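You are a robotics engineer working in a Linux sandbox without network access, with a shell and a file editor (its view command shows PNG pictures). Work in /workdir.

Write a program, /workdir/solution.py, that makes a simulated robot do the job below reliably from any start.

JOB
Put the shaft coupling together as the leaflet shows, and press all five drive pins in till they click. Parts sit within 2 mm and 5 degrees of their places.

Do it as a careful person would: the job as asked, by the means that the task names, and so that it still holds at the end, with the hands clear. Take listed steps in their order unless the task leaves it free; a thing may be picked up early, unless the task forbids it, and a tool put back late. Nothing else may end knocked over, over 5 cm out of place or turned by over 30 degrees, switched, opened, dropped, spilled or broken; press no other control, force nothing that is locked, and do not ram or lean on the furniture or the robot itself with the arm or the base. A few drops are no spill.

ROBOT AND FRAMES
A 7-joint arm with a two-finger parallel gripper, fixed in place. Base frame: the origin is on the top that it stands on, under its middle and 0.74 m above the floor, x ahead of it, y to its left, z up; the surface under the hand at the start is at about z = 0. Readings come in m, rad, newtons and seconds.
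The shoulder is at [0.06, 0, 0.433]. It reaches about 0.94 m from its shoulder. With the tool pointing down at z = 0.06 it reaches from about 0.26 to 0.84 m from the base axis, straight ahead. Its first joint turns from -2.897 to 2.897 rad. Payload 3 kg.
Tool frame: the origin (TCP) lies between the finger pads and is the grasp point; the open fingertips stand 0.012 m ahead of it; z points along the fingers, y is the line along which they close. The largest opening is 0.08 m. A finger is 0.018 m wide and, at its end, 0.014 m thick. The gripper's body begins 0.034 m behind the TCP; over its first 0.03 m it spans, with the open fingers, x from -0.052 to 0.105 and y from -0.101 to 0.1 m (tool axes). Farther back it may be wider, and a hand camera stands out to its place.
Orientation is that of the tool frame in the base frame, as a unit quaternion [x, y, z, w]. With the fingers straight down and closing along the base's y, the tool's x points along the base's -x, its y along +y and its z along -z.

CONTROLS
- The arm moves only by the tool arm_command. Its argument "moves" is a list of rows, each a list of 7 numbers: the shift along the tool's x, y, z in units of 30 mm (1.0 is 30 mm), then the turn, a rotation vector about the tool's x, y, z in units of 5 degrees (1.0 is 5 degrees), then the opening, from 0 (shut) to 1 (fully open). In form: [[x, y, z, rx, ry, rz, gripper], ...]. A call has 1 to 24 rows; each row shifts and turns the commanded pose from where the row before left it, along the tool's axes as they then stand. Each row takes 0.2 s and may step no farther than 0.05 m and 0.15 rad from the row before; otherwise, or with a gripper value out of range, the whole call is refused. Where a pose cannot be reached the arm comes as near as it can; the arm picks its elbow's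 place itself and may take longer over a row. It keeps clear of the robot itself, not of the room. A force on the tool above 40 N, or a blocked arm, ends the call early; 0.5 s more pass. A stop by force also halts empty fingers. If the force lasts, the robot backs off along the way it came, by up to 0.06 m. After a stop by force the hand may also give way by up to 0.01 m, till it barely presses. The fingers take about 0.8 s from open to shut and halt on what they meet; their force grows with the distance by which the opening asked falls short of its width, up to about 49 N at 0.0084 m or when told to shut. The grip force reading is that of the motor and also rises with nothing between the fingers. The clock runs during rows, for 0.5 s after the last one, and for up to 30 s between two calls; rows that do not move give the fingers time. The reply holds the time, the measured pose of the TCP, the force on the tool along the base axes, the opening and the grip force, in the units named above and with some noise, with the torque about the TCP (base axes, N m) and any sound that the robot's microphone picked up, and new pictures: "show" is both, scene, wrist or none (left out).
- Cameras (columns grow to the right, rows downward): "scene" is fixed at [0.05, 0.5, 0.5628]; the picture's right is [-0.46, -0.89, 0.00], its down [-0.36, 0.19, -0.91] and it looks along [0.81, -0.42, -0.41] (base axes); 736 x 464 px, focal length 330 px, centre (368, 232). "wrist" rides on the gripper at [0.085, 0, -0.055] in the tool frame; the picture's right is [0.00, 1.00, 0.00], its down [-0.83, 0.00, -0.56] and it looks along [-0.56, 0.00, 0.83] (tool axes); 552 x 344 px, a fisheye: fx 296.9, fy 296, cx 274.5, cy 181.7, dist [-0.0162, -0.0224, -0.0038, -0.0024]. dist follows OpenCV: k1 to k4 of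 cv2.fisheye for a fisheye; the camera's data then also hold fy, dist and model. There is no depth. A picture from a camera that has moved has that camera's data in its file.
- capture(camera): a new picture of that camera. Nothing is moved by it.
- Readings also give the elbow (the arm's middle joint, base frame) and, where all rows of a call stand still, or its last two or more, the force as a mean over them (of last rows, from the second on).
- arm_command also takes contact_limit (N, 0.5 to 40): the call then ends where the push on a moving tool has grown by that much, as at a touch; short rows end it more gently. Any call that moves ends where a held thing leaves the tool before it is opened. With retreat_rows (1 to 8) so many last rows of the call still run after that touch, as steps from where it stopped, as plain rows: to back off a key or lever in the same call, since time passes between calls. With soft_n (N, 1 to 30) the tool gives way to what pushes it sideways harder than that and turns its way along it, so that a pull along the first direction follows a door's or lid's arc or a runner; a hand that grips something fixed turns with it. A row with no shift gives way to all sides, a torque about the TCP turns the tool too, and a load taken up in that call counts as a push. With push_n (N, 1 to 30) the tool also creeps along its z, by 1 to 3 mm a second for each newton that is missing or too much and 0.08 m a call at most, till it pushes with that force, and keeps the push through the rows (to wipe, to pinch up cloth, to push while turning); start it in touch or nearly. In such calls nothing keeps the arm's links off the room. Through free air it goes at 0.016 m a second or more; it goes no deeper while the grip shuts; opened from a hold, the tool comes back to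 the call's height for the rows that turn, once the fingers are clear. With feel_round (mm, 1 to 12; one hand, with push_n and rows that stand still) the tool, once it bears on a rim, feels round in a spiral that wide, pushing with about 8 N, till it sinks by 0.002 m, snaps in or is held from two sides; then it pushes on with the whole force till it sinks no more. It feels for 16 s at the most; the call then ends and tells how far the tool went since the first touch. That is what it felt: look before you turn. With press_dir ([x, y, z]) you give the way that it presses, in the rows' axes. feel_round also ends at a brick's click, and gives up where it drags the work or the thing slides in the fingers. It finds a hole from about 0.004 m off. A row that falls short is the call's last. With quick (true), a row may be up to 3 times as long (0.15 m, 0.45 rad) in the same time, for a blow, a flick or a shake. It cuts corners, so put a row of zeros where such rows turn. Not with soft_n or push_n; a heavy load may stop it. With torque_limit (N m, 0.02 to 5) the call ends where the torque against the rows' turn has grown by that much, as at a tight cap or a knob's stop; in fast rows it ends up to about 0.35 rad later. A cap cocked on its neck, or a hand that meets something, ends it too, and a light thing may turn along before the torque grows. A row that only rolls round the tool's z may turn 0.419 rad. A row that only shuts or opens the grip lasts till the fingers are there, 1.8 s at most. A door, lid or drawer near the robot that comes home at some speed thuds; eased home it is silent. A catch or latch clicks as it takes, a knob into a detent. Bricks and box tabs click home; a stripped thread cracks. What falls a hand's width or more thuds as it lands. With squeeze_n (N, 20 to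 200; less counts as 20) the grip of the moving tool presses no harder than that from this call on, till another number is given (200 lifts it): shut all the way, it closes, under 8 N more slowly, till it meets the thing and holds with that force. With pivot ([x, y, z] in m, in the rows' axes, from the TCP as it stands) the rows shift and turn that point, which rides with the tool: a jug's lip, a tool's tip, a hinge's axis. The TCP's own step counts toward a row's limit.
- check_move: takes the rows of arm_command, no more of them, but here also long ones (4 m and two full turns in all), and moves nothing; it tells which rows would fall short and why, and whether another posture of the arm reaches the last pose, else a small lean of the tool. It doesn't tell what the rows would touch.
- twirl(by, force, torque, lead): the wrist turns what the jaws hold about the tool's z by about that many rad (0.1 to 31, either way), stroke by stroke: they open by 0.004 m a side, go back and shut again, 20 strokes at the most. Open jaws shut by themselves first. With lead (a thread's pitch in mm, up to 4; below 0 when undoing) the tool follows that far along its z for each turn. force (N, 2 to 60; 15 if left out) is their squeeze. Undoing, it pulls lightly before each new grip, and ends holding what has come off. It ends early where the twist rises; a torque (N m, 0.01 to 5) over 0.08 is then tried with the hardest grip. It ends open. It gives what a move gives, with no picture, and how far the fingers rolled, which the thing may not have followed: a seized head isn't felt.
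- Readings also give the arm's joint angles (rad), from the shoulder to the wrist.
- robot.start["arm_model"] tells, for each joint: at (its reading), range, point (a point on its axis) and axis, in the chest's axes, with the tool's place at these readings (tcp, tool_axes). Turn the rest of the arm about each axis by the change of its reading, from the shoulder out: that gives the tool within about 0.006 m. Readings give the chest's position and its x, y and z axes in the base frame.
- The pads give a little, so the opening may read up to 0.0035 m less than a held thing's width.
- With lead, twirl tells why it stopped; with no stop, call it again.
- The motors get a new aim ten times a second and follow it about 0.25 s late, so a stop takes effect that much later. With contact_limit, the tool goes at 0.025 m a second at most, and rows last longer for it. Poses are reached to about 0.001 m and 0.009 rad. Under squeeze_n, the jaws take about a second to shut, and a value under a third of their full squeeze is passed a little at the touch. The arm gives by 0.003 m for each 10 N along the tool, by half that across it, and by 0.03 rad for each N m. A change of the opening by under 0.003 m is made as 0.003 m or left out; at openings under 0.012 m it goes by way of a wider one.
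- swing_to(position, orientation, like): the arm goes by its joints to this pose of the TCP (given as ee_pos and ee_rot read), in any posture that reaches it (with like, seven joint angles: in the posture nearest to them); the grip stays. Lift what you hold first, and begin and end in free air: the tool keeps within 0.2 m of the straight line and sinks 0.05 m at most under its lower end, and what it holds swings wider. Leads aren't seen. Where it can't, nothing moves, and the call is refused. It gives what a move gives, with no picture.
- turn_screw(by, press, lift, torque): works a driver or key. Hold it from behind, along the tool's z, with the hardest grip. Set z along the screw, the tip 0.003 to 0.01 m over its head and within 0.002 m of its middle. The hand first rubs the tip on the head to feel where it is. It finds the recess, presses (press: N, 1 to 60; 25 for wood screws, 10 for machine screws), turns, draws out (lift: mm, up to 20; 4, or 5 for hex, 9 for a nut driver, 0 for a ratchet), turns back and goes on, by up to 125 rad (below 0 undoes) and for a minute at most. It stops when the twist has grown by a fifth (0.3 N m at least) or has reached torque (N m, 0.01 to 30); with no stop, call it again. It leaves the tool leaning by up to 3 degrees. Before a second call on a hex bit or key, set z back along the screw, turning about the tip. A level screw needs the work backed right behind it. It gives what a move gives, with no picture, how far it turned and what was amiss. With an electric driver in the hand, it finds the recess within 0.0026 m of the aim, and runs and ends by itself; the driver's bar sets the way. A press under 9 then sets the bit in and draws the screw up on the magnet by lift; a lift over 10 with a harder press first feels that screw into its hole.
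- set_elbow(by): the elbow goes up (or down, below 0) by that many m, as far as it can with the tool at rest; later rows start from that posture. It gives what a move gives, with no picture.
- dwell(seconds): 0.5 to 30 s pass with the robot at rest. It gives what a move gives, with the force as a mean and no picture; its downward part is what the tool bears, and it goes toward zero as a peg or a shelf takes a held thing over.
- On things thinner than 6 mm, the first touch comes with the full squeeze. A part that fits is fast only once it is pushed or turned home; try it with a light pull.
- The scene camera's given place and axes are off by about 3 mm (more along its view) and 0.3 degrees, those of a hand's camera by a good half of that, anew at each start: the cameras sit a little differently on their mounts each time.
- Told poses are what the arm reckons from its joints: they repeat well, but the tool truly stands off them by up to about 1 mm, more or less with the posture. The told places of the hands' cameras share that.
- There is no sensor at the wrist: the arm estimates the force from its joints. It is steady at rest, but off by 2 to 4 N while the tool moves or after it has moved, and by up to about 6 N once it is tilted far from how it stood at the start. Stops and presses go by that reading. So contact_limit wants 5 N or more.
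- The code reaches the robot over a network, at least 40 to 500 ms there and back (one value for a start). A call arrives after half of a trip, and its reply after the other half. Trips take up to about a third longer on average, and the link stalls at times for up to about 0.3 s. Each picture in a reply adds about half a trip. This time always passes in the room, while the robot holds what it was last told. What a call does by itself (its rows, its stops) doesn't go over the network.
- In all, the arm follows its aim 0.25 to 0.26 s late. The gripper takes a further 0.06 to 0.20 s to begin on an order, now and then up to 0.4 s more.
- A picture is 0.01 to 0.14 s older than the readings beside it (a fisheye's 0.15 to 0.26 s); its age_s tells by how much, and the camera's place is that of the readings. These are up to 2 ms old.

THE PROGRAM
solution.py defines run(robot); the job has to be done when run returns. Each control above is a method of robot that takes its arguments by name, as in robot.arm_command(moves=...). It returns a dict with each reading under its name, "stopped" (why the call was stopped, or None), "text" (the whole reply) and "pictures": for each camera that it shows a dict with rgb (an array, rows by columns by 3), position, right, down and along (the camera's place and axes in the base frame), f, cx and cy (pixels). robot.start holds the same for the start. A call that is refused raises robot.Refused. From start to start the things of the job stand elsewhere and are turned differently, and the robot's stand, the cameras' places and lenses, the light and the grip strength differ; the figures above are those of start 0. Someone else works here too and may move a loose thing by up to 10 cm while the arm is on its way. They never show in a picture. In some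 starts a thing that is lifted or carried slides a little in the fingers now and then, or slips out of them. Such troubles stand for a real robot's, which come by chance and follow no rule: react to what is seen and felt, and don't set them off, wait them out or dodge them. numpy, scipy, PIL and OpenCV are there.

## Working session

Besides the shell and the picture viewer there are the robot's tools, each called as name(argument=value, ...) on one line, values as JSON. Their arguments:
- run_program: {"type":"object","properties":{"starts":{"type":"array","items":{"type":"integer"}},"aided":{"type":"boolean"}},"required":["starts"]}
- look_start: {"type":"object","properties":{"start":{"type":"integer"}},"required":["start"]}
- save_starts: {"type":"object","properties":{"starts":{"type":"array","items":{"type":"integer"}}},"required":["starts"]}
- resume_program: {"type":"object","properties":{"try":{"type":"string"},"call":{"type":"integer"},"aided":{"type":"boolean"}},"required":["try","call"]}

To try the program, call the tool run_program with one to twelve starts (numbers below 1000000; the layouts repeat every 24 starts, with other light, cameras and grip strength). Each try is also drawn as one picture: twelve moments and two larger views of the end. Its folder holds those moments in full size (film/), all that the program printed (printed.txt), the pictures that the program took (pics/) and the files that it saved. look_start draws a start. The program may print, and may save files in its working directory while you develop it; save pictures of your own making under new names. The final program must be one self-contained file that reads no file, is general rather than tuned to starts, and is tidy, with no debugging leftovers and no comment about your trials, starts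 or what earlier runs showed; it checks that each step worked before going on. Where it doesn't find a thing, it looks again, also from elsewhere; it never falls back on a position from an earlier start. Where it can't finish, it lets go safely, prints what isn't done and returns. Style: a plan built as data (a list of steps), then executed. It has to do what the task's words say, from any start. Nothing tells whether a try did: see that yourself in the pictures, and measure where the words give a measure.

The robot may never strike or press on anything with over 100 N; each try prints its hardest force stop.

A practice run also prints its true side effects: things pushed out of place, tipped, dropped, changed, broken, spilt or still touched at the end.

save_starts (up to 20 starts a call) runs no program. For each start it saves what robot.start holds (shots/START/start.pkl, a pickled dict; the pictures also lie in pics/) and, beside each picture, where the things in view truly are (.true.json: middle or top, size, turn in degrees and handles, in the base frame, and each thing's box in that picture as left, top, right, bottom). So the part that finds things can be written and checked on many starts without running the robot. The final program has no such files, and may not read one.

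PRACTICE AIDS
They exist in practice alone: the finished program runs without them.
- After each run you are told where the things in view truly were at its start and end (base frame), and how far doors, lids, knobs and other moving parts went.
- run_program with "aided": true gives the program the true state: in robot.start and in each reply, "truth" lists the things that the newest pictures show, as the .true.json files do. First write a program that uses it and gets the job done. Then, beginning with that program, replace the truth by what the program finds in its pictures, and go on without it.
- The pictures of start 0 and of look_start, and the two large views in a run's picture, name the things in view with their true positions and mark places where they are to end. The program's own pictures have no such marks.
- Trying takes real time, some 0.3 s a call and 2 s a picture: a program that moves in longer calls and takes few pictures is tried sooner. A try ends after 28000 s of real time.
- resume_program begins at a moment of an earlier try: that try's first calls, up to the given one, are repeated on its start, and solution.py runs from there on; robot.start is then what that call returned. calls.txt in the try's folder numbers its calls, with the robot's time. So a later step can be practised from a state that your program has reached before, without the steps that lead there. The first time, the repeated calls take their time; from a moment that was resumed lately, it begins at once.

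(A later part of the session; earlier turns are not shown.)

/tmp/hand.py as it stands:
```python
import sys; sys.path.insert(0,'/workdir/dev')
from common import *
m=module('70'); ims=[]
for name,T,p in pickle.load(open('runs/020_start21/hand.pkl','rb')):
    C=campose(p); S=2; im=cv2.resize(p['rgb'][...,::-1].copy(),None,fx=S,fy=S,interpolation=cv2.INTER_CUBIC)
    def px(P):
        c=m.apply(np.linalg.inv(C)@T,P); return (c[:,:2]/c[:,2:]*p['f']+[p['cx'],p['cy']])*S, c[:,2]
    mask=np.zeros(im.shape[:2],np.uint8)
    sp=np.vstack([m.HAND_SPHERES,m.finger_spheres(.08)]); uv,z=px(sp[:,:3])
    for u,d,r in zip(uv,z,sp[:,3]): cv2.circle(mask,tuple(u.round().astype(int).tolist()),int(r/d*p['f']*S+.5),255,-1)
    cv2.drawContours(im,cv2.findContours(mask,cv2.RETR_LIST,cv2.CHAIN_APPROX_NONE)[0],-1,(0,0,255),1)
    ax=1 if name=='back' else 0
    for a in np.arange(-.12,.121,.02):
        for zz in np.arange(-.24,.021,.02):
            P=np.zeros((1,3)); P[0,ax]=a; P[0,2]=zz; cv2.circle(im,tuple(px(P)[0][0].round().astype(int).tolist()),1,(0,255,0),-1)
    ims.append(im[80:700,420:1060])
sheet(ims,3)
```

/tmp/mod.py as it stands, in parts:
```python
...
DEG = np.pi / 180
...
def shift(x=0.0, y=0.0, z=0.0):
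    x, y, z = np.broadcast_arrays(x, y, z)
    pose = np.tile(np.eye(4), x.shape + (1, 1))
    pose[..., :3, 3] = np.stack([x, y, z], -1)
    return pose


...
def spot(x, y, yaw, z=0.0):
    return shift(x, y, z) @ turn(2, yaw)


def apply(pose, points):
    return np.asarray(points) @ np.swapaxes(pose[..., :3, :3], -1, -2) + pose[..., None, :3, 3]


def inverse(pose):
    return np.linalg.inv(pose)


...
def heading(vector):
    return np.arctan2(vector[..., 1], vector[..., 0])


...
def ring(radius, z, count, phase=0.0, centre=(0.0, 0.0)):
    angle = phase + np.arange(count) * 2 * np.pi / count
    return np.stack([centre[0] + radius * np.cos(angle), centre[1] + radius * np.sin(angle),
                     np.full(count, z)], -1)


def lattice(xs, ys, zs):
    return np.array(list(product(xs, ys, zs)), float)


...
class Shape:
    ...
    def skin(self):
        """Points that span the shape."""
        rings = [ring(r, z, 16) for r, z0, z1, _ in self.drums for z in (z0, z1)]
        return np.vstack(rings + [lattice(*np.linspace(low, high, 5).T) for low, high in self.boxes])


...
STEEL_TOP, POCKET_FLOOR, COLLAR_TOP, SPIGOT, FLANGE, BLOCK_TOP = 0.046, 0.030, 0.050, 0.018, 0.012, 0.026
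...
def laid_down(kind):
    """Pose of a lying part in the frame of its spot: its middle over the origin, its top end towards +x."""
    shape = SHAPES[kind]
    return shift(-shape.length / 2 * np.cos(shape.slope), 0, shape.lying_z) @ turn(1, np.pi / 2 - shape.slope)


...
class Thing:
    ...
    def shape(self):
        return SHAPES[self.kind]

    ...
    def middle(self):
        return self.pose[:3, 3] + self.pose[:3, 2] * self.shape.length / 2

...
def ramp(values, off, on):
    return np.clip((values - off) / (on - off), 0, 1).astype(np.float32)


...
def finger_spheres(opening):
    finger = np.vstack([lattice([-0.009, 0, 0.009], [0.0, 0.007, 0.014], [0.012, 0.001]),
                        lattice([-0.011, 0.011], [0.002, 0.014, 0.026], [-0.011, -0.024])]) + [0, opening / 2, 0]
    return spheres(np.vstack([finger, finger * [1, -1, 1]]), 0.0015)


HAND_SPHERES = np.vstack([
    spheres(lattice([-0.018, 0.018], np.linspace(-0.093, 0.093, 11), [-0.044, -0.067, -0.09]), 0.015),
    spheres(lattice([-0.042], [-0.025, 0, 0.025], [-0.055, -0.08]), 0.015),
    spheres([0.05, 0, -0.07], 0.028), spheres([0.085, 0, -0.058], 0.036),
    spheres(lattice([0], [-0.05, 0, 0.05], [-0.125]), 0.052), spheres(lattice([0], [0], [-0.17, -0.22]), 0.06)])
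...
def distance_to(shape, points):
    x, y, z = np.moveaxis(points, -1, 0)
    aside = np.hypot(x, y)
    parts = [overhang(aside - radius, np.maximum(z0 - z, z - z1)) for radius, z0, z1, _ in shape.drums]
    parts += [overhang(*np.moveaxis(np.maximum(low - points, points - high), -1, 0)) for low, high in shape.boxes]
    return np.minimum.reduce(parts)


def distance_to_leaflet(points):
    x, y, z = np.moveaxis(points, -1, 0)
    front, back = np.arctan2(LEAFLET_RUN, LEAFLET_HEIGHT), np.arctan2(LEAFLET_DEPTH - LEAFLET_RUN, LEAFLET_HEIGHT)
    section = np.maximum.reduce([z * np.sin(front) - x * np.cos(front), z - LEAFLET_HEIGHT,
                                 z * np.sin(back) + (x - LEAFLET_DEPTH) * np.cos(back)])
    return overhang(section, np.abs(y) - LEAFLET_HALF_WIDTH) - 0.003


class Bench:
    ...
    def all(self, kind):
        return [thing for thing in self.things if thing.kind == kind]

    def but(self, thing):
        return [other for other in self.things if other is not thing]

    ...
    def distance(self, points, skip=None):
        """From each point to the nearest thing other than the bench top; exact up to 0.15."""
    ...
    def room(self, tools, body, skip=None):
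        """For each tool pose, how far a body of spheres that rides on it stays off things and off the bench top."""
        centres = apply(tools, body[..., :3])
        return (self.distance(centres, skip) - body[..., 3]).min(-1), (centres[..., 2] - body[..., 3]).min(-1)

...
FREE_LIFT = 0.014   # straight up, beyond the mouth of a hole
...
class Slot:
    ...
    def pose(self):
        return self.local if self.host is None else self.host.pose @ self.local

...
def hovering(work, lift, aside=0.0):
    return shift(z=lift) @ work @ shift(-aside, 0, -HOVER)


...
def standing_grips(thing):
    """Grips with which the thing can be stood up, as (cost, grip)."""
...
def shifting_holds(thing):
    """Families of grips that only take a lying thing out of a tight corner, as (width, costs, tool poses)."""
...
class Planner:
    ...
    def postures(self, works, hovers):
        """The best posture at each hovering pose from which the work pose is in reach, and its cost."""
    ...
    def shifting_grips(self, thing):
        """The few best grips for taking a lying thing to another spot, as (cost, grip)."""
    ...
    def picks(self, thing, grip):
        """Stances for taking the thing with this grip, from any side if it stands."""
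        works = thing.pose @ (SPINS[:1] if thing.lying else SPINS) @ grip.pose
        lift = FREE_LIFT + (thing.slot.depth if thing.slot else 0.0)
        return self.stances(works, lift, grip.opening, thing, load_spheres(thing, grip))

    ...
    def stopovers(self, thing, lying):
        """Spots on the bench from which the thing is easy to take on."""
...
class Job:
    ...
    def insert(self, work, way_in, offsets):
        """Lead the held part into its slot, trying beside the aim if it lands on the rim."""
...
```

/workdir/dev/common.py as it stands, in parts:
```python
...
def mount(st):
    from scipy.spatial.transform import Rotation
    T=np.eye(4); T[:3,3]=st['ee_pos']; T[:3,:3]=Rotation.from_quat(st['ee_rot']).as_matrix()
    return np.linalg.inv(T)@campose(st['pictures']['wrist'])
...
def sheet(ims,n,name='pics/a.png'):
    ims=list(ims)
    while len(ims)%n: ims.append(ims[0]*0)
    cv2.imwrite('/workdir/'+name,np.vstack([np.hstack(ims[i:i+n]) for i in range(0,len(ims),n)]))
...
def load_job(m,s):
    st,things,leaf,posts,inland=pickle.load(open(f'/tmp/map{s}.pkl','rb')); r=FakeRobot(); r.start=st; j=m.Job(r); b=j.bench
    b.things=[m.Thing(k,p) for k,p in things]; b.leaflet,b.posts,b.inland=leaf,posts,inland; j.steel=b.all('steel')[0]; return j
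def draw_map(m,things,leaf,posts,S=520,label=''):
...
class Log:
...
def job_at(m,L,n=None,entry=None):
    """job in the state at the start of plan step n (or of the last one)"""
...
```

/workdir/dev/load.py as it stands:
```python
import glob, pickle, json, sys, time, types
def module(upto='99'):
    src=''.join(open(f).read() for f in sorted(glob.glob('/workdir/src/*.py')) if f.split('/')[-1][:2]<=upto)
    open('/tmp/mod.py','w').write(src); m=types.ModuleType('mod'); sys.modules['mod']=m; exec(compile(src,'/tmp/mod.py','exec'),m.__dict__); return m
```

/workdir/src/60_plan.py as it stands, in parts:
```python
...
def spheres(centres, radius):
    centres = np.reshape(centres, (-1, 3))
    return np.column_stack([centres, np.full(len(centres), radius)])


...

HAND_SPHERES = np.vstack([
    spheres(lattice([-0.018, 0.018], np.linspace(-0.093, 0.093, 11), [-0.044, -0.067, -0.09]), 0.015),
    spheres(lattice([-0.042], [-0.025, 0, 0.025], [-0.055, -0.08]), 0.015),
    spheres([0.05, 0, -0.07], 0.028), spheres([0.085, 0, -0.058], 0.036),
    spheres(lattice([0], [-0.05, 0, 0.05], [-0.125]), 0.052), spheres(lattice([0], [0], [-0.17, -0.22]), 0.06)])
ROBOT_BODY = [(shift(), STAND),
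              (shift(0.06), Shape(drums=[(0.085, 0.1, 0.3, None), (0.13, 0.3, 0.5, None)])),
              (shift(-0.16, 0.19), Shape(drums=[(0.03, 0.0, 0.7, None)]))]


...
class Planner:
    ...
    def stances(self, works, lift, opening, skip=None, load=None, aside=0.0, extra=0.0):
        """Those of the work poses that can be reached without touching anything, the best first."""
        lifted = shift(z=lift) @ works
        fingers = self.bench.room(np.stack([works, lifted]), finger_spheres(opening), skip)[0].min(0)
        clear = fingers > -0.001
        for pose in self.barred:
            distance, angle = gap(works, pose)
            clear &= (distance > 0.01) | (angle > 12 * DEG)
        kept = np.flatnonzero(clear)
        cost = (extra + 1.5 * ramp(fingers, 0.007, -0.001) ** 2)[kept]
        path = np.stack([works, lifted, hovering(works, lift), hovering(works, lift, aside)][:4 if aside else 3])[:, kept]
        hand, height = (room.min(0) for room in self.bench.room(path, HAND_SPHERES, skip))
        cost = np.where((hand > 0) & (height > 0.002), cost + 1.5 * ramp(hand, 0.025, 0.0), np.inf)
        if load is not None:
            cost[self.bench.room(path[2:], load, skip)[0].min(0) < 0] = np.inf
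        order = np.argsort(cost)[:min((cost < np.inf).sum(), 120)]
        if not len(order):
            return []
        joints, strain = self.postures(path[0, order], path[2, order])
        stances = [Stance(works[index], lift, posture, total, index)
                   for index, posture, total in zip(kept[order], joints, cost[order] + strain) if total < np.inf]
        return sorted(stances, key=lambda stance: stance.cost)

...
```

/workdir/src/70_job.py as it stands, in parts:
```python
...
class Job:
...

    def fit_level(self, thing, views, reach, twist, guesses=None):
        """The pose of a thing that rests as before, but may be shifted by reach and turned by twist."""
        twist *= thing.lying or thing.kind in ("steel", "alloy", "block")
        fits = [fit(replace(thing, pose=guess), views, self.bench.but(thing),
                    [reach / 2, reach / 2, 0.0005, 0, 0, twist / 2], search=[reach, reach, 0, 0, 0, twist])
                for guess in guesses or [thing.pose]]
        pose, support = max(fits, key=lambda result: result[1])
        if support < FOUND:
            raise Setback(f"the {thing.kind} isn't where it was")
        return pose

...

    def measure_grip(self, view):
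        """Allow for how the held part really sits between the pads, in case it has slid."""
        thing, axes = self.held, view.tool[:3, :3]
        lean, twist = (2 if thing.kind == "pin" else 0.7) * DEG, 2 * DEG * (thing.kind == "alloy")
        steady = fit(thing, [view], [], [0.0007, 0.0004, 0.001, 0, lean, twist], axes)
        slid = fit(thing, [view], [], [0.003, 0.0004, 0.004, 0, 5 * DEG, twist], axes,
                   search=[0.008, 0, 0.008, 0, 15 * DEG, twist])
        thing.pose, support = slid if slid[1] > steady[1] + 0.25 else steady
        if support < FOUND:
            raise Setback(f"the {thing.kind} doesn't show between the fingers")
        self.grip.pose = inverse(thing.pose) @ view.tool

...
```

View /workdir/pics/a.png

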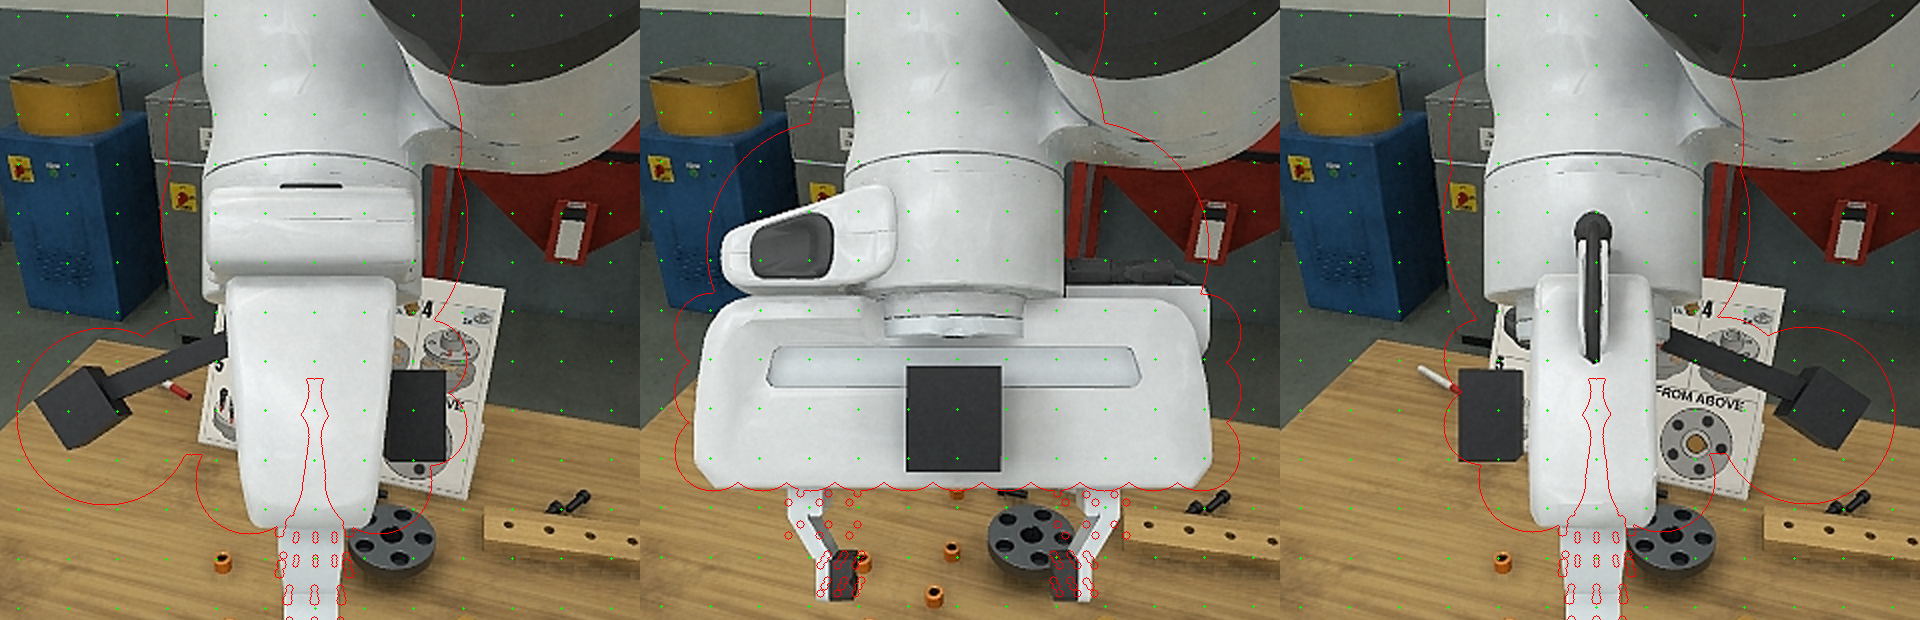

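```bash
cd /workdir && python - <<'E'
s=open('src/60_plan.py').read()
old=s[s.index('HAND_SPHERES = '):s.index('ROBOT_BODY')]
s=s.replace(old,'''HAND_SPHERES = np.vstack([
    spheres(lattice([-0.009, 0.009], np.linspace(-0.091, 0.091, 13), [-0.043]), 0.012),     # the gripper's body
    spheres(lattice([0], np.linspace(-0.080, 0.080, 9), [-0.064]), 0.027),
    spheres(lattice([0], np.linspace(-0.076, 0.076, 7), [-0.088]), 0.032),
    spheres(lattice([-0.043], [-0.008, 0.008], [-0.049, -0.067]), 0.0145),                  # the box on its back
    spheres([[0.040, 0, -0.084], [0.060, 0, -0.074]], 0.014), spheres([0.090, 0, -0.060], 0.023),   # the camera
    spheres(lattice([0], [-0.058, 0.058], [-0.128]), 0.045), spheres([0, 0, -0.125], 0.052),        # the wrist
    spheres(lattice([0], [0], [-0.17, -0.22]), 0.06)])
''')
s=s.replace("cost = np.where((hand > 0) & (height > 0.002), cost + 1.5 * ramp(hand, 0.025, 0.0), np.inf)","cost = np.where((hand > 0.002) & (height > 0.002), cost + 1.5 * ramp(hand, 0.03, 0.0), np.inf)")
open('src/60_plan.py','w').write(s)
E
python /tmp/hand.py; cat dev/t_plan.py; ls /tmp/map*.pkl | wc -l; cat shots/21/pics/000_scene.true.json | head -c 900
```

```text
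from common import *
m=module('70'); globals().update(m.__dict__)
def tilt(T): return np.degrees(np.arcsin(T[2,0]))
for s in map(int,sys.argv[1:]):
    j=load_job(m,s); out=''; t0=time.time()
    for kind,n in [('bush',5),('plug',1),('alloy',1),('pin',5)]:
        for it in range(20):
            w=[t for t in j.bench.all(kind) if not t.done]
            if not w: break
            goals,half=j.open_slots(kind),[]
            if kind=='pin':
                w=[p for p in w if p.slot] or w; g,*half=j.hardest_first(goals); goals=[g]
            t=j.planner.next_transfer(w,goals,half)
            if t is None: out+=f' {kind} FAIL{[x.middle for x in w]}'; break
            a=b=9
            try:
                j.arm.reading=dict(j.arm.reading,opening=t.grip.opening); a=len(j.planner.way(t.pick.joints)); j.arm.reading['joint angles']=t.pick.joints
                b=len(j.planner.way(t.place.joints,load_spheres(t.thing,t.grip),t.thing))
            except Setback: print('NOWAY',np.array(j.arm.joints),t.pick.joints,t.place.joints)
            j.arm.reading['joint angles']=t.place.joints
            if kind=='pin' or t.cost>2.5 or t.slot not in goals: out+=f' {kind[0]}{"" if t.slot in goals else ">H" if t.slot.host else f">B{t.grip.width*1000:.0f}"}:{t.pick.cost:.1f}+{t.place.cost:.1f}/{tilt(t.pick.work):.0f}'+('' if a+b==2 else f'v{a-1}{b-1}')
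            t.thing.pose=t.slot.pose@t.spin; t.thing.slot=t.slot if t.slot.host else None; t.thing.done=t.slot in goals
            if kind=='pin' and t.thing.done: t.thing.pose=shift(z=PIN_HOME-PIN_LOOSE)@t.thing.pose
    print(s,out,f'{time.time()-t0:.0f}s',flush=True)
12
{"time_s": 0.0, "things": [{"name": "steel coupling half", "centre": [0.595, 0.093, 0.023], "size": [0.112, 0.112, 0.046], "yaw": -55.0, "tilt": 0, "foot_top_z": [0.0, 0.046], "box": [384, 292, 428, 330]}, {"name": "centring plug", "centre": [0.442, 0.093, 0.02], "size": [0.042, 0.042, 0.04], "yaw": 46.0, "tilt": 0, "foot_top_z": [0.0, 0.04], "box": [433, 348, 452, 369]}, {"name": "alloy coupling half", "centre": [0.283, -0.078, 0.019], "size": [0.112, 0.112, 0.038], "yaw": -153.0, "tilt": 0, "foot_top_z": [0.0, 0.038], "box": [523, 362, 580, 412]}, {"name": "buffer bush", "centre": [0.584, 0.322, 0.01], "size": [0.022, 0.022, 0.02], "yaw": -173.0, "tilt": 0, "foot_top_z": [0.0, 0.02], "box": [320, 349, 330, 362]}, {"name": "buffer bush", "centre": [0.647, 0.18, 0.01], "size": [0.022, 0.022, 0.02], "yaw": 64.0, "tilt": 0, "foot_top_z": [0.0, 0.02], "box": [362, 310, 370, 321]}, {"name": 
```

View /workdir/pics/a.png

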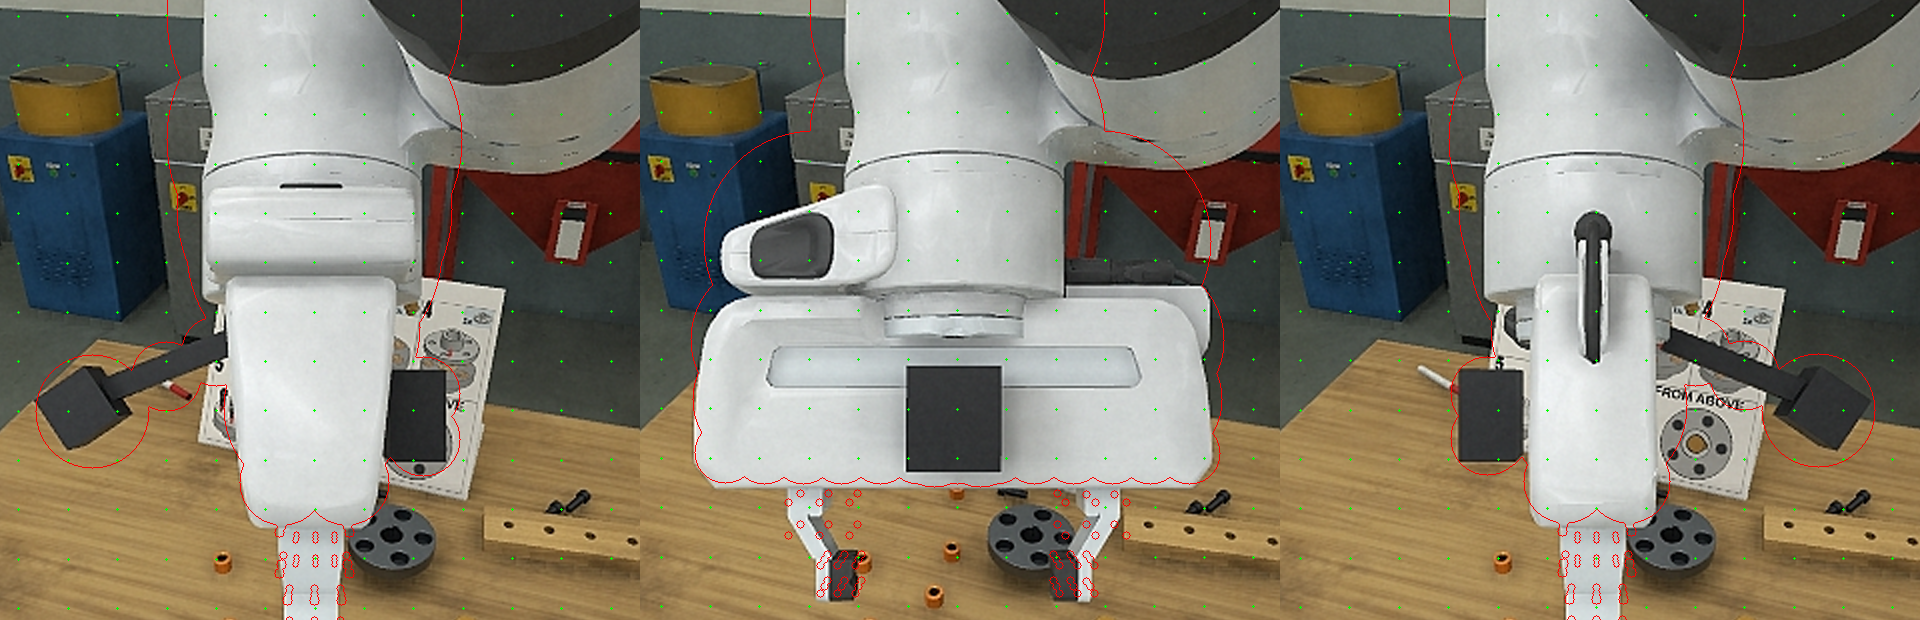

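```bash
cd /workdir && export OMP_NUM_THREADS=1; cat > /tmp/a.py <<'E'
import sys; sys.path.insert(0,'/workdir/dev')
from common import *
for s in range(24):
    st=pickle.load(open(f'shots/{s}/start.pkl','rb')); M=mount(st); print(s,M[:3,3]*1000,M[:3,2],round(st['pictures']['wrist']['f']))
E
python /tmp/a.py; ls /tmp/map*.pkl; grep -l "tmp/map" dev/*.py
```

```text
0 [ 85.1    0.57 -54.6 ] [-0.56  0.    0.83] 297
1 [ 84.8   0.3 -54.9] [-0.56  0.    0.83] 297
2 [ 84.8   0.6 -54.7] [-0.56 -0.    0.83] 297
3 [ 84.2   -0.11 -54.5 ] [-0.56  0.    0.83] 297
4 [ 84.8   0.4 -54.8] [-0.56  0.    0.83] 297
5 [ 84.7  -0.3 -54.7] [-0.56  0.    0.83] 297
6 [ 85.5    0.47 -54.8 ] [-0.56 -0.    0.83] 297
7 [ 85.1   -0.91 -54.5 ] [-0.56 -0.    0.83] 297
8 [ 86.1  -0.3 -54.7] [-0.56 -0.    0.83] 297
9 [ 85.1  -0.7 -54.6] [-0.56 -0.    0.83] 297
10 [ 85.4    0.27 -54.8 ] [-0.56 -0.    0.83] 297
11 [ 85.5  -0.2 -54.8] [-0.56 -0.    0.83] 297
12 [ 85.9    0.37 -54.7 ] [-0.56 -0.    0.83] 297
13 [ 84.7   0.3 -54.9] [-0.56  0.    0.83] 297
14 [ 85.5    0.47 -54.7 ] [-0.56 -0.    0.83] 297
15 [ 84.5   -0.63 -54.6 ] [-0.56 -0.    0.83] 297
16 [ 85.7    0.67 -54.4 ] [-0.56 -0.    0.83] 297
17 [ 85.5  -0.3 -54.8] [-0.56  0.    0.83] 297
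18 [ 84.59   0.4  -54.77] [-0.56 -0.    0.83] 297
19 [ 84.6   0.4 -54.6] [-0.56  0.    0.83] 297
20 [ 84.6   0.2 -54.5] [-0.56 -0.    0.83] 297
21 [ 85.7    0.37 -54.8 ] [-0.56  0.    0.83] 297
22 [ 84.7    0.27 -54.9 ] [-0.56 -0.    0.83] 297
23 [ 85.3  -0.8 -54.6] [-0.56  0.    0.83] 297
/tmp/map24.pkl
/tmp/map25.pkl
/tmp/map26.pkl
/tmp/map27.pkl
/tmp/map28.pkl
/tmp/map29.pkl
/tmp/map30.pkl
/tmp/map31.pkl
/tmp/map32.pkl
/tmp/map33.pkl
/tmp/map34.pkl
/tmp/map35.pkl
dev/common.py
dev/mk_maps.py
```

```bash
cd /workdir && export OMP_NUM_THREADS=1; cat > /tmp/a.py <<'E'
import sys; sys.path.insert(0,'/workdir/dev')
from common import *
m=module('70')
for s in range(36,48):
    run=f'013_start{s}' if glob.glob(f'runs/013_start{s}') else f'010_start{s}'
    L=Log(m,run); e=[e for e in L.L if e[0]=='map'][:2]
    e=e[1] if len(e[1][1])>=len(e[0][1]) else e[0]
    print(s,len(e[1]))
    pickle.dump((L.L[0][1],e[1],e[2],e[3],e[4].astype(float)),open(f'/tmp/map{s}.pkl','wb'))
E
python /tmp/a.py | tr '\n' ';'; mkdir -p dev/maps; cp /tmp/map*.pkl dev/maps/; sed -i 's#/tmp/map{s}#/workdir/dev/maps/map{s}#' dev/common.py; cd dev; (python t_plan.py $(seq 24 35) > /tmp/p1.txt & python t_plan.py $(seq 36 47) > /tmp/p2.txt; wait); cat /tmp/p1.txt /tmp/p2.txt
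```

```text
36 14;37 14;38 14;39 14;40 14;41 14;42 14;43 14;44 14;45 14;46 14;47 14;
Still running in the background as job /tmp/bash_jobs.1000/9b2b29d35a4e (pid 4547).
```

```bash
cd /workdir && for s in 33 37 43 44 46 47 42 35 32 29 25; do echo == $s; grep -nE "PLAN|left the tool|isn't between|isn't where|doesn't show" runs/013_start$s/trace.txt | grep -B1 -E "SETBACK" | sed -E 's/ +/ /g' | cut -c1-110 | grep -v '^--'; done
```

```text
== 33
149:[679] arm_command STOP stopped in row 3: the held thing left the tool [] F [0.2, 0.3, -4.8] at [502.1 48.8
150:[679] !! SETBACK in pick the arm was stopped: stopped in row 3: the held thing left the tool; the commande
== 37
157:[701] swing_to STOP the held thing left the tool [] F [-0.6, 0.2, -0.1] at [ 68.4 534.3 75.4]
158:[701] !! SETBACK in recover the arm was stopped: the held thing left the tool; the commanded pose is now t
== 43
170:[877] swing_to STOP the held thing left the tool ['heard: thud'] F [-2.8, 4.0, -5.2] at [578.8 405.4 152.6
172:[877] !! SETBACK in recover the arm was stopped: the held thing left the tool; the commanded pose is now t
== 44
== 46
== 47
== 42
== 35
== 32
== 29
== 25
```

```bash
cd /workdir && for s in 37 44 46; do echo == $s; grep -E "STEP|PLAN|measure_grip|fit_level steel|TOUCH|insert" runs/013_start$s/trace.txt | sed -n '/STEP 2 /,/STEP 7/p' | sed -E 's/ +/ /g; s/arm_command STOP stopped in//; s/measure_grip/mg/; s/fit_level/fl/' | grep -v STEP | cut -c1-125 | awk '/PLAN/{if(t)printf "%s", b; b=""; t=0} {b=b $0 "\n"} /TOUCH/{t=1} END{if(t)printf "%s", b}' | head -34; done
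```

```text
== 37
[72] PLAN w22 bush at [301.07 630.71 10.05] -> steel4 cost 1.0 (0.0,0.8) tilts 0,0 q [ 1.21 0.92 -0. 1.62 -0. 0.6 1.21] [ 1.3
[110] mg bush v12 sup 1.00 d [ 0.37 -0.1 0.97] r [ 0. 0.09 -0. ] TRUE-ERR [-1.36 0.75 -0.02] 
[110] mg bush v12 sup 1.00 d [ 0.35 -0.1 1.01] r [ 0. 0.53 -0. ] TRUE-ERR [-1.34 0.75 -0.06] 
[110] fl steel v12 sup 0.92 d [-0.08 -0.11 0.17] r [-0. -0. -0.01] TRUE-ERR [-1.29 0.46 0.17] yaw 0.6 
[116]  row 7: TOUCH [] F [-0.3, -1.3, -0.1] at [191.5 728.9 67.4]
[121]  row 5: TOUCH [] F [-0.3, 0.2, 0.2] at [191. 730.4 70.2]
[125]  row 7: TOUCH [] F [-0.8, 0.2, 1.0] at [191.3 728.7 69.5]
[130] insert True way 8.6 off [ 0.56 -0.25 0.72] F [3.0, 1.7, 0.8]
[135] PLAN w22 bush at [267.5 501.31 10.05] -> steel3 cost 1.1 (0.0,0.8) tilts 0,0 q [ 1.18 0.67 -0. 2.17 -0. 0.31 -0.39] [ 1
[156] mg bush v15 sup 1.00 d [ 0.11 0.62 -0.31] r [-0. 0.13 0. ] TRUE-ERR [-0.68 0.52 1.09] 
[156] mg bush v15 sup 1.00 d [ 0.36 0.64 -0.49] r [-0. 0.6 0. ] TRUE-ERR [-0.64 0.27 1.27] 
[156] fl steel v15 sup 0.97 d [0.26 0.09 0.02] r [ 0. -0. -0.43] TRUE-ERR [-1.03 0.55 0.19] yaw 0.2 
[162]  row 7: TOUCH [] F [0.4, 0.0, 0.7] at [174.7 685.3 66.9]
[168] insert True way 8.5 off [-0.35 -0.33 0.79] F [1.0, 1.4, 1.8]
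[173] PLAN w22 bush at [367.32 421.28 10.05] -> steel2 cost 1.1 (0.0,0.8) tilts 0,0 q [ 0.94 0.64 -0. 2.24 -0. 0.26 0.16] [ 1
[190] mg bush v18 sup 1.00 d [ 0.02 0.81 -0.18] r [ 0. 0.21 -0. ] TRUE-ERR [-1.71 0.29 0.53] 
[190] mg bush v18 sup 1.00 d [ 0.18 0.8 -0.27] r [ 0. 1.14 -0. ] TRUE-ERR [-1.75 0.14 0.63] 
[190] fl steel v18 sup 0.94 d [-0.25 -0.09 -0.04] r [-0. -0. -0.24] TRUE-ERR [-1.28 0.46 0.15] yaw -0.1 
[197]  row 8: TOUCH [] F [-2.2, 0.1, 0.8] at [127.6 688. 66.7]
[202]  row 7: TOUCH [] F [-0.8, 0.2, 0.7] at [126.8 688.4 67.4]
[207] insert True way 7.8 off [-0.33 -0.51 0.91] F [0.3, 3.3, 1.1]
== 44
[183] PLAN w22 bush at [459.84 673.93 10.05] -> steel4 cost 1.8 (0.2,0.9) tilts 15,15 q [ 1.06 1.14 -0.01 1.26 -0.24 0.53 -2.
[204] mg bush v21 sup 0.85 d [ 0.48 -0.1 -0.25] r [ 0. -0.11 0. ] TRUE-ERR [1.56 0.12 0.29] 
[204] mg bush v21 sup 0.93 d [ 1.42 -0.1 -0.98] r [ 0. -1.96 0. ] TRUE-ERR [1.99 0.7 1.24] 
[204] fl steel v21 sup 0.93 d [ 0.06 -0.09 -0.16] r [-0. -0. 0.28] TRUE-ERR [ 0.84 -0.21 -0.22] yaw 0.0 
[211]  row 8: TOUCH [] F [0.2, -0.6, 0.8] at [315.7 479.2 69. ]
[216]  row 7: TOUCH [] F [-0.5, 1.0, 1.0] at [315.9 478.9 69.4]
[220]  row 5: TOUCH [] F [-0.4, 0.0, 1.8] at [316. 480. 69.9]
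[225]  row 6: TOUCH [] F [-0.5, -0.5, 1.6] at [315.2 480.3 70.3]
[230] insert True way 8.5 off [-0.17 -0.68 1.29] F [0.7, 1.9, 1.8]
[235] PLAN w22 bush at [328.88 761.45 10.05] -> steel2 cost 2.4 (0.4,0.9) tilts 30,30 q [ 1.29 1.15 -0.09 1.38 -0.28 0.1 -2.6
[258] mg bush v24 sup 0.98 d [-0.07 0.17 -1.45] r [ 0. -0.06 0. ] TRUE-ERR [1.46 0.72 0.95] 
[258] mg bush v24 sup 0.98 d [ 1.14 0.19 -2.4 ] r [ 0. -1.58 0. ] TRUE-ERR [1.25 0.2 2.37] 
[258] fl steel v24 sup 0.95 d [0.12 0.37 0.17] r [ 0. -0. -0.82] TRUE-ERR [ 0.95 0.16 -0.05] yaw -0.8 
[265]  row 6: TOUCH [] F [1.0, -2.0, -0.2] at [249.8 442.1 68.9]
[269]  row 5: TOUCH [] F [2.2, -3.2, 1.8] at [248.9 442.7 69.6]
[274] insert True way 6.4 off [-0. -0.46 0.35] F [3.0, 0.1, 1.0]
== 46
[177] PLAN w22 bush at [775.35 58.58 10.05] -> steel3 cost 1.8 (0.7,0.8) tilts 0,-0 q [ 0.11 1.04 -0.04 1.38 0.05 0.72 1.63] 
[198] mg bush v21 sup 1.00 d [-0.1 0.26 -0.36] r [ 0. 0.19 -0. ] TRUE-ERR [ 0.02 -0.68 1.12] 
[198] mg bush v21 sup 1.00 d [-0.07 0.26 -0.37] r [ 0. 0.95 -0. ] TRUE-ERR [ 0.01 -0.65 1.13] 
[198] fl steel v21 sup 0.94 d [-0.06 -0.4 -0.08] r [-0. 0. 0.32] TRUE-ERR [0.19 0.07 0.08] yaw -0.3 
[204]  row 7: TOUCH [] F [-1.5, -0.1, 0.9] at [518.2 4.1 66.6]
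[209]  row 6: TOUCH [] F [-0.6, 1.1, -0.6] at [519. 4.7 67.8]
[214]  row 7: TOUCH [] F [-0.3, 0.4, -1.1] at [517.9 4.7 67. ]
[218] insert True way 7.7 off [-0.38 -0.48 -0.31] F [0.4, 1.7, -0.3]
[286] fl steel v31 sup 0.95 d [-0.48 0.05 -0.15] r [-0. 0. -0.22] TRUE-ERR [-0.3 0.12 -0.07] yaw -0.7 
[417] fl steel v46 sup 0.93 d [ 0.19 0.06 -0.11] r [-0. 0. -0.22] TRUE-ERR [-0.11 0.18 -0.18] yaw -0.6 
```

```bash
cat /tmp/p1.txt /tmp/p2.txt | cut -c1-330
```

```text
24  p>H:1.0+0.2/45v01 p:0.0+0.5/0 p>B43:0.4+0.0/-15v01 p:0.2+2.2/45v11 p>B43:0.6+0.0/-0v10 p:0.4+0.5/45v11 p>B43:0.7+0.0/0v10 p:0.2+0.4/45v10 p>B43:1.6+0.1/7 p:0.2+0.2/45v11 53s
25  a:1.9+0.4/45v01 p>H:0.3+0.2/45v10 p:0.0+0.0/0 p>B18:0.6+0.0/-0 p:0.1+0.8/45v11 p>B43:0.3+0.0/38v10 p:0.2+0.7/45 p>B43:0.6+0.0/0v11 p:0.2+0.4/45v10 p>B12:1.7+0.0/-0v10 p:0.3+0.2/45v10 52s
26  p:0.7+0.8/45v12 p:1.9+0.7/45v11 p:0.6+0.4/45v10 p>B18:0.8+0.0/-0 p:0.0+0.2/45v11 p>B18:0.2+0.1/15v10 p:0.2+0.0/45 44s
27  b:0.5+0.9/-25 p>B12:0.3+0.0/7v10 p:0.5+1.3/45 p>B18:0.7+0.0/7 p:0.4+1.3/45 p:1.9+0.3/45v10 p>B12:0.3+0.0/0 p:0.5+0.2/45v01 p>B43:0.5+0.0/0v10 p:0.3+0.0/45v12 48s
28  p:0.5+1.4/45v10 p:1.0+1.3/45v11 p>B12:0.6+0.0/0v10 p:0.4+1.0/45v02 p>B18:0.1+0.1/38v11 p:0.4+0.7/45v11 p>B12:0.8+0.0/-0v20 p:0.4+0.4/45 42s
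29  p>H:0.6+0.0/45 p:0.0+0.0/0 p>B12:0.2+0.1/7 p:0.2+1.3/45v10 p>B12:1.2+0.0/0v11 p:0.0+0.3/45v11 p>B43:0.3+0.1/7v10 p:0.5+0.2/45v01 p>B43:1.4+0.0/7v20 p:0.5+0.0/45v11 45s
30  b:1.8+0.9/15 p>H:0.6+0.2/45v11 p:0.0+0.0/0 p:0.4+2.2/45v11 p:0.7+0.7/45v11 p>B18:0.5+0.0/0v10 p:0.1+0.4/45v10 p>B18:0.7+0.0/-0 p:0.4+0.2/45v01 46s
31  p:0.1+1.9/35v01 p>B12:0.6+0.0/-0 p:0.2+0.8/45v11 p:2.2+0.3/45v21 p:2.5+0.3/45v11 p>B43:0.7+0.0/-0 p:0.3+0.1/45v10 52s
32  p:0.4+1.4/35v11 p>B18:0.2+0.0/0v11 p:0.5+1.1/45 p>B18:0.5+0.1/7 p:0.4+0.2/45 p>B43:1.4+0.0/-0 p:0.0+0.2/35 p>B12:1.5+0.0/-7v10 p:0.0+0.1/35v10 41s
33  p>B43:0.9+0.0/-7 p:0.4+1.0/45v10 p>B43:0.0+0.0/-0v10 p:0.1+0.8/45v11 p>B18:0.0+0.0/-0v10 p:0.2+0.7/45v11 p>B18:0.2+0.1/0 p:0.4+0.2/45 p>B43:0.6+0.0/-0 p:0.2+0.0/45v10 53s
34  p:1.1+1.1/35 p>B18:1.1+0.0/0v11 p:0.4+1.5/45v02 p>B18:1.0+0.0/0v11 p:0.1+0.6/45v10 p>B12:0.3+0.0/-0v11 p:0.4+0.2/45v12 p>B12:0.8+0.0/-0v10 p:0.5+0.0/45v01 53s
35  p>B18:0.4+0.0/-7v01 p:0.0+2.0/45v11 p>B18:0.3+0.2/22v11 p:0.1+1.2/45v02 p:1.8+0.4/45v11 p:1.8+0.1/35v01 p>B43:1.4+0.1/38v11 p:0.1+0.0/45v10 64s
36  p:0.8+1.4/35v11 p:1.2+1.3/45v11 p:1.1+0.5/35v10 p>B43:0.4+0.0/7 p:0.3+0.1/45v11 p>B43:1.8+0.1/7v10 p:0.3+0.0/45v11 38s
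37  b:2.0+1.4/30v01 p>H:0.4+0.3/45v10 p:0.0+0.0/0 p:1.0+2.1/45v11 p>B18:0.6+0.0/0v11 p:0.4+1.0/45v01 p>B43:0.5+0.0/-0 p:0.4+0.7/45 p>B43:0.6+0.0/7v10 p:0.2+0.3/45v12 51s
38  b:0.8+1.4/30 p:0.2+1.9/45v11 p:0.3+0.9/35v11 p:1.0+0.5/35v10 p>B43:0.6+0.0/-15 p:0.2+0.1/45v10 p>B18:0.8+0.0/0v11 p:0.2+0.1/45 45s
39  b:0.2+1.5/30 p>H:1.1+0.0/35 p:0.1+1.0/-25 p>B18:0.7+0.0/-0 p:0.4+2.0/45v01 p>B18:0.1+0.0/0v10 p:0.0+0.4/45v10 p>B18:0.3+0.0/-0 p:0.5+0.4/45v01 p>B18:1.1+0.0/0 p:0.0+0.0/45v10 53s
40  p>H:0.5+0.0/35v10 p:0.1+0.4/15 p>B12:0.1+0.1/30 p:0.4+1.1/45v02 p:2.0+1.0/45v11 p>B43:0.9+0.0/0v10 p:0.2+0.1/45v10 p>B18:1.7+0.0/-0v22 p:0.1+0.0/45v10 82s
41  p>B18:0.6+0.0/0v10 p:0.1+1.9/45v02 p>B12:1.0+0.1/7v20 p:0.4+1.6/45v01 p>B18:0.7+0.0/-0v10 p:0.1+1.2/45v11 p>B18:0.9+0.0/-0 p:0.2+0.2/45v12 p>B12:0.6+0.0/0v10 p:0.4+0.2/45 52s
42  b:0.1+1.3/30 p>H:0.4+0.0/45v11 p:0.1+0.6/-25 p>B12:0.0+0.0/0 p:0.1+2.0/45v11 p:1.3+0.7/45v11 p:1.8+0.1/35v10 p>B43:1.4+0.0/-0v10 p:0.2+0.0/45v10 50s
43  b:2.2+1.1/-25v01 p:0.3+2.1/35 p>B12:1.0+0.1/15v01 p:0.6+2.3/45v11 p>B18:0.2+0.0/0 p:0.1+1.1/45v11 p>B18:0.0+0.0/0v10 p:0.4+0.6/45 p>B18:1.1+0.1/-7 p:0.1+0.2/45v10 54s
44  b:0.4+1.1/30 p:1.4+1.5/45v11 p>B12:0.6+0.0/-0v11 p:0.0+0.9/35v11 p:2.2+0.4/35v10 p:2.8+0.1/45v10 p>B43:0.7+0.0/0v11 p:0.3+0.0/45v11 57s
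45  p:0.3+1.1/45v12 p:0.8+1.1/45v11 p:1.2+0.8/45v11 p:1.8+0.3/45v21 pin FAIL[array([0.71, 0.05, 0.01])] 36s
46  b:4.7+1.0/-25v11 p>B12:0.1+0.0/7v11 p:0.5+1.8/45 p>B18:0.7+0.0/-0v01 p:0.1+0.8/45v11 p>B43:0.9+0.0/-0v11 p:0.1+0.3/45v10 p>B12:1.6+0.0/-0v11 p:0.1+0.2/45v11 p>B43:1.6+0.0/0 p:0.1+0.0/45v11 81s
47  a>B46:0.1+0.0/45v01 p>B18:0.0+0.0/-0 p>H:0.4+0.0/45 p:0.3+0.3/-25 p>B18:0.9+0.0/-0 p:0.4+2.1/45v01 p>B12:0.9+0.1/-0v10 p:0.5+0.6/45v01 p>B43:1.0+0.0/0v11 p:0.0+0.2/45v10 p>B12:0.5+0.0/0 p:0.0+0.0/45v10 64s
```

```bash
cd /workdir && export OMP_NUM_THREADS=1; cat > /tmp/a.py <<'E'
import sys; sys.path.insert(0,'/workdir/dev')
from common import *
m=module('70'); globals().update(m.__dict__)
L=Log(m,'013_start45'); j=job_at(m,L,17); b=j.bench; pin=[p for p in b.all('pin') if not p.slot][0]
print(apply(inverse(b.leaflet),[pin.middle,j.steel.middle]))
for width,costs,poses in shifting_holds(pin):
    W=pin.pose@poses
    f=b.room(np.stack([W,shift(z=FREE_LIFT)@W]),finger_spheres(width+.005),pin)[0].min(0)
    h0=b.room(W,HAND_SPHERES,pin)[0]; h1=b.room(hovering(W,FREE_LIFT),HAND_SPHERES,pin)[0]
    sc=np.minimum(f,np.minimum(h0,h1))
    for i in np.argsort(-sc)[:6]:
        d=b.distance(apply(W[i],HAND_SPHERES[:,:3]),pin)-HAND_SPHERES[:,3]
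        print(width,f[i]*1000,h0[i]*1000,h1[i]*1000,'tilt',np.degrees(np.arcsin(W[i][2,0])).round(),'cam dir',(heading(inverse(b.leaflet)[:3,:3]@W[i][:3,0])/DEG).round(),HAND_SPHERES[d.argmin()]*1000, j.planner.postures(W[i][None],hovering(W[i],FREE_LIFT)[None])[1])
print(j.planner.shifting_grips(pin)[:1], len(j.planner.stopovers(pin,True)))
E
python /tmp/a.py
```

```text
[[-0.03 -0.08  0.01]
 [-0.14 -0.14  0.02]]
0.018 3.8807412621478905 -20.852592781843544 15.205577516951132 tilt -22.0 cam dir 102.0 [  9.  91. -43.  12.] [1.18]
0.018 3.8807412621478874 -20.85259278184356 15.205577516951118 tilt 22.0 cam dir -78.0 [ -9. -91. -43.  12.] [0.11]
0.018 3.3887855987098723 -21.75723571588984 13.96328136149796 tilt 30.0 cam dir -79.0 [ -9. -91. -43.  12.] [0.11]
0.018 3.1309301686763775 -21.79956442864768 14.09729269014766 tilt -15.0 cam dir 103.0 [ -9.  91. -43.  12.] [1.2]
0.018 3.130930168676373 -21.799564428647688 14.097292690147569 tilt 15.0 cam dir -77.0 [  9. -91. -43.  12.] [0.1]
0.018 2.9181447926002333 -23.243350422930142 11.646324371878032 tilt 37.0 cam dir -80.0 [ -9. -91. -43.  12.] [0.13]
0.0116 5.309507499445544 -21.86049357124919 14.197676727545586 tilt -22.0 cam dir 102.0 [  9.  91. -43.  12.] [1.14]
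0.0116 5.309507499445542 -21.8604935712492 14.197676727545474 tilt 22.0 cam dir -78.0 [ -9. -91. -43.  12.] [0.11]
0.0116 4.710215138177395 -22.45978593251729 9.826927333033018 tilt -22.0 cam dir 102.0 [  9.  91. -43.  12.] [1.12]
0.0116 4.710215138177394 -22.4597859325174 9.826927333033098 tilt 22.0 cam dir -78.0 [ -9. -91. -43.  12.] [0.12]
0.0116 4.817551836007478 -22.765136505295583 12.95538057209222 tilt 30.0 cam dir -79.0 [ -9. -91. -43.  12.] [0.12]
0.0116 4.559696405974031 -22.807465218053228 11.591920463853905 tilt -15.0 cam dir 103.0 [ -9.  91. -43.  12.] [1.17]
0.043 19.573505547959968 -0.3717004971064194 23.400467840739818 tilt 7.0 cam dir -176.0 [-43.   -8.  -49.   14.5] [0.04]
0.043 16.82551353350816 -0.6344808596143152 23.182313703783375 tilt 7.0 cam dir 172.0 [-43.    8.  -49.   14.5] [0.05]
0.043 8.983100441201332 -1.4233788536986287 24.826971216485205 tilt 22.0 cam dir -8.0 [  0.  60. -64.  27.] [0.22]
0.043 16.533638962287093 -3.4115670827792894 20.360601255067003 tilt 7.0 cam dir -176.0 [-43.   -8.  -49.   14.5] [0.04]
0.043 13.812238765117069 -3.6477556280053602 20.169038935392276 tilt 7.0 cam dir 172.0 [-43.    8.  -49.   14.5] [0.04]
0.043 5.539357848754442 -3.802858214367877 26.047877484355887 tilt 22.0 cam dir -8.0 [ 90.   0. -60.  23.] [0.21]
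[] 24
```

```bash
cd /workdir && export OMP_NUM_THREADS=1; cat > /tmp/a.py <<'E'
import sys; sys.path.insert(0,'/workdir/dev')
from common import *
m=module('70'); globals().update(m.__dict__)
rows=[]
for s in range(24,48):
    j=load_job(m,s); b=j.bench
    for t in b.things:
        if t.kind=='block': continue
        P=apply(t.pose,t.shape.skin()); P[:,2]=0.002
        leaf=distance_to_leaflet(apply(inverse(b.leaflet),P)).min()+.003
        ds={o.kind:9 for o in b.things}
        for o in b.but(t):
            Q=apply(o.pose,o.shape.skin())
            d=distance_to(o.shape,apply(inverse(o.pose),P*[1,1,0]+[0,0,o.middle[2]+(.012 if o.kind=='steel' else -.012 if o.kind=='alloy' else 0)])).min(); ds[o.kind]=min(ds[o.kind],d)
        rows.append((t.kind,s,leaf,min(ds.values()),np.hypot(t.middle[0]-.06,t.middle[1])))
for k in ('pin','bush','plug','alloy','steel'):
    R=np.array([r[2:] for r in rows if r[0]==k])*1000
    print(k,'leaf',np.sort(R[:,0])[:7].round(),'things',np.sort(R[:,1])[:7].round(),'r',np.sort(R[:,2])[:4].round(),np.sort(R[:,2])[-5:].round())
E
python /tmp/a.py; grep -h "isn't where" runs/01[03]_*/printed.txt | sort | uniq -c
```

```text
pin leaf [ 4.  7.  8. 10. 11. 12. 19.] things [-1. -0.  1.  1.  1.  1.  2.] r [206. 228. 253. 254.] [687. 689. 699. 737. 769.]
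bush leaf [30. 32. 41. 43. 44. 50. 52.] things [14. 25. 25. 26. 28. 29. 29.] r [233. 245. 254. 259.] [808. 813. 820. 823. 825.]
plug leaf [ 69.  79.  93.  99. 126. 129. 147.] things [ 1. 29. 31. 31. 32. 34. 36.] r [278. 313. 328. 342.] [573. 577. 580. 588. 593.]
alloy leaf [142. 157. 162. 165. 167. 168. 179.] things [13. 21. 32. 34. 35. 37. 39.] r [141. 154. 169. 175.] [280. 280. 283. 288. 820.]
steel leaf [42. 63. 74. 76. 83. 96. 97.] things [29. 29. 33. 33. 35. 41. 44.] r [321. 335. 350. 374.] [633. 644. 721. 725. 747.]
      2 put bush 1 into a pocket: the steel isn't where it was
      1 put the alloy half on, keyway over keyway: the alloy isn't where it was
```

```bash
cd /workdir && export OMP_NUM_THREADS=1; cat > dev/mc_pin.py <<'E'
from common import *
m=module('70'); globals().update(m.__dict__)
rng=np.random.default_rng(1); ims=[]; tot=0; fails=[]
for s in range(24,48):
    j=load_job(m,s); b=j.bench; pins=b.all('pin')
    b.things=[t for t in b.things if t.kind in('steel','block')]; al=Thing('alloy',j.steel.pose@shift(z=COLLAR_TOP)); b.things.append(al); bad=[]
    n=0
    while n<25:
        c=pins[rng.integers(5)].middle[:2]+ring(.1*np.sqrt(rng.random()),0,1,rng.random()*7)[0,:2]
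        p=Thing('pin',spot(*c,rng.random()*7)@laid_down('pin')); P=apply(p.pose,p.shape.skin())
        d=b.distance(P).min()
        if d<0 or np.hypot(c[0]-.06,c[1])<.2 or distance_to(al.shape,apply(inverse(al.pose),P*[1,1,0]+[0,0,.055])).min()<.01: continue
        n+=1; tot+=1
        if d>.06 and .3<np.hypot(c[0]-.06,c[1])<.7: continue
        b.things.append(p); t0=time.time()
        ok=j.planner.shifting_grips(p) or any(j.planner.picks(p,g) for _,g in standing_grips(p))
        b.things.pop()
        if not ok: bad.append(p); fails.append((s,p.pose))
    if bad: ims.append(draw_map(m,[(t.kind,t.pose) for t in b.things+bad],b.leaflet,b.posts,S=380,label=str(s)))
print(len(fails),'of',tot); pickle.dump(fails,open('/tmp/fails.pkl','wb')); sheet(ims,4)
E
cd dev; time python mc_pin.py
```

```text
4 of 600
real	8m32.216s
user	7m34.776s
sys	0m11.825s
```

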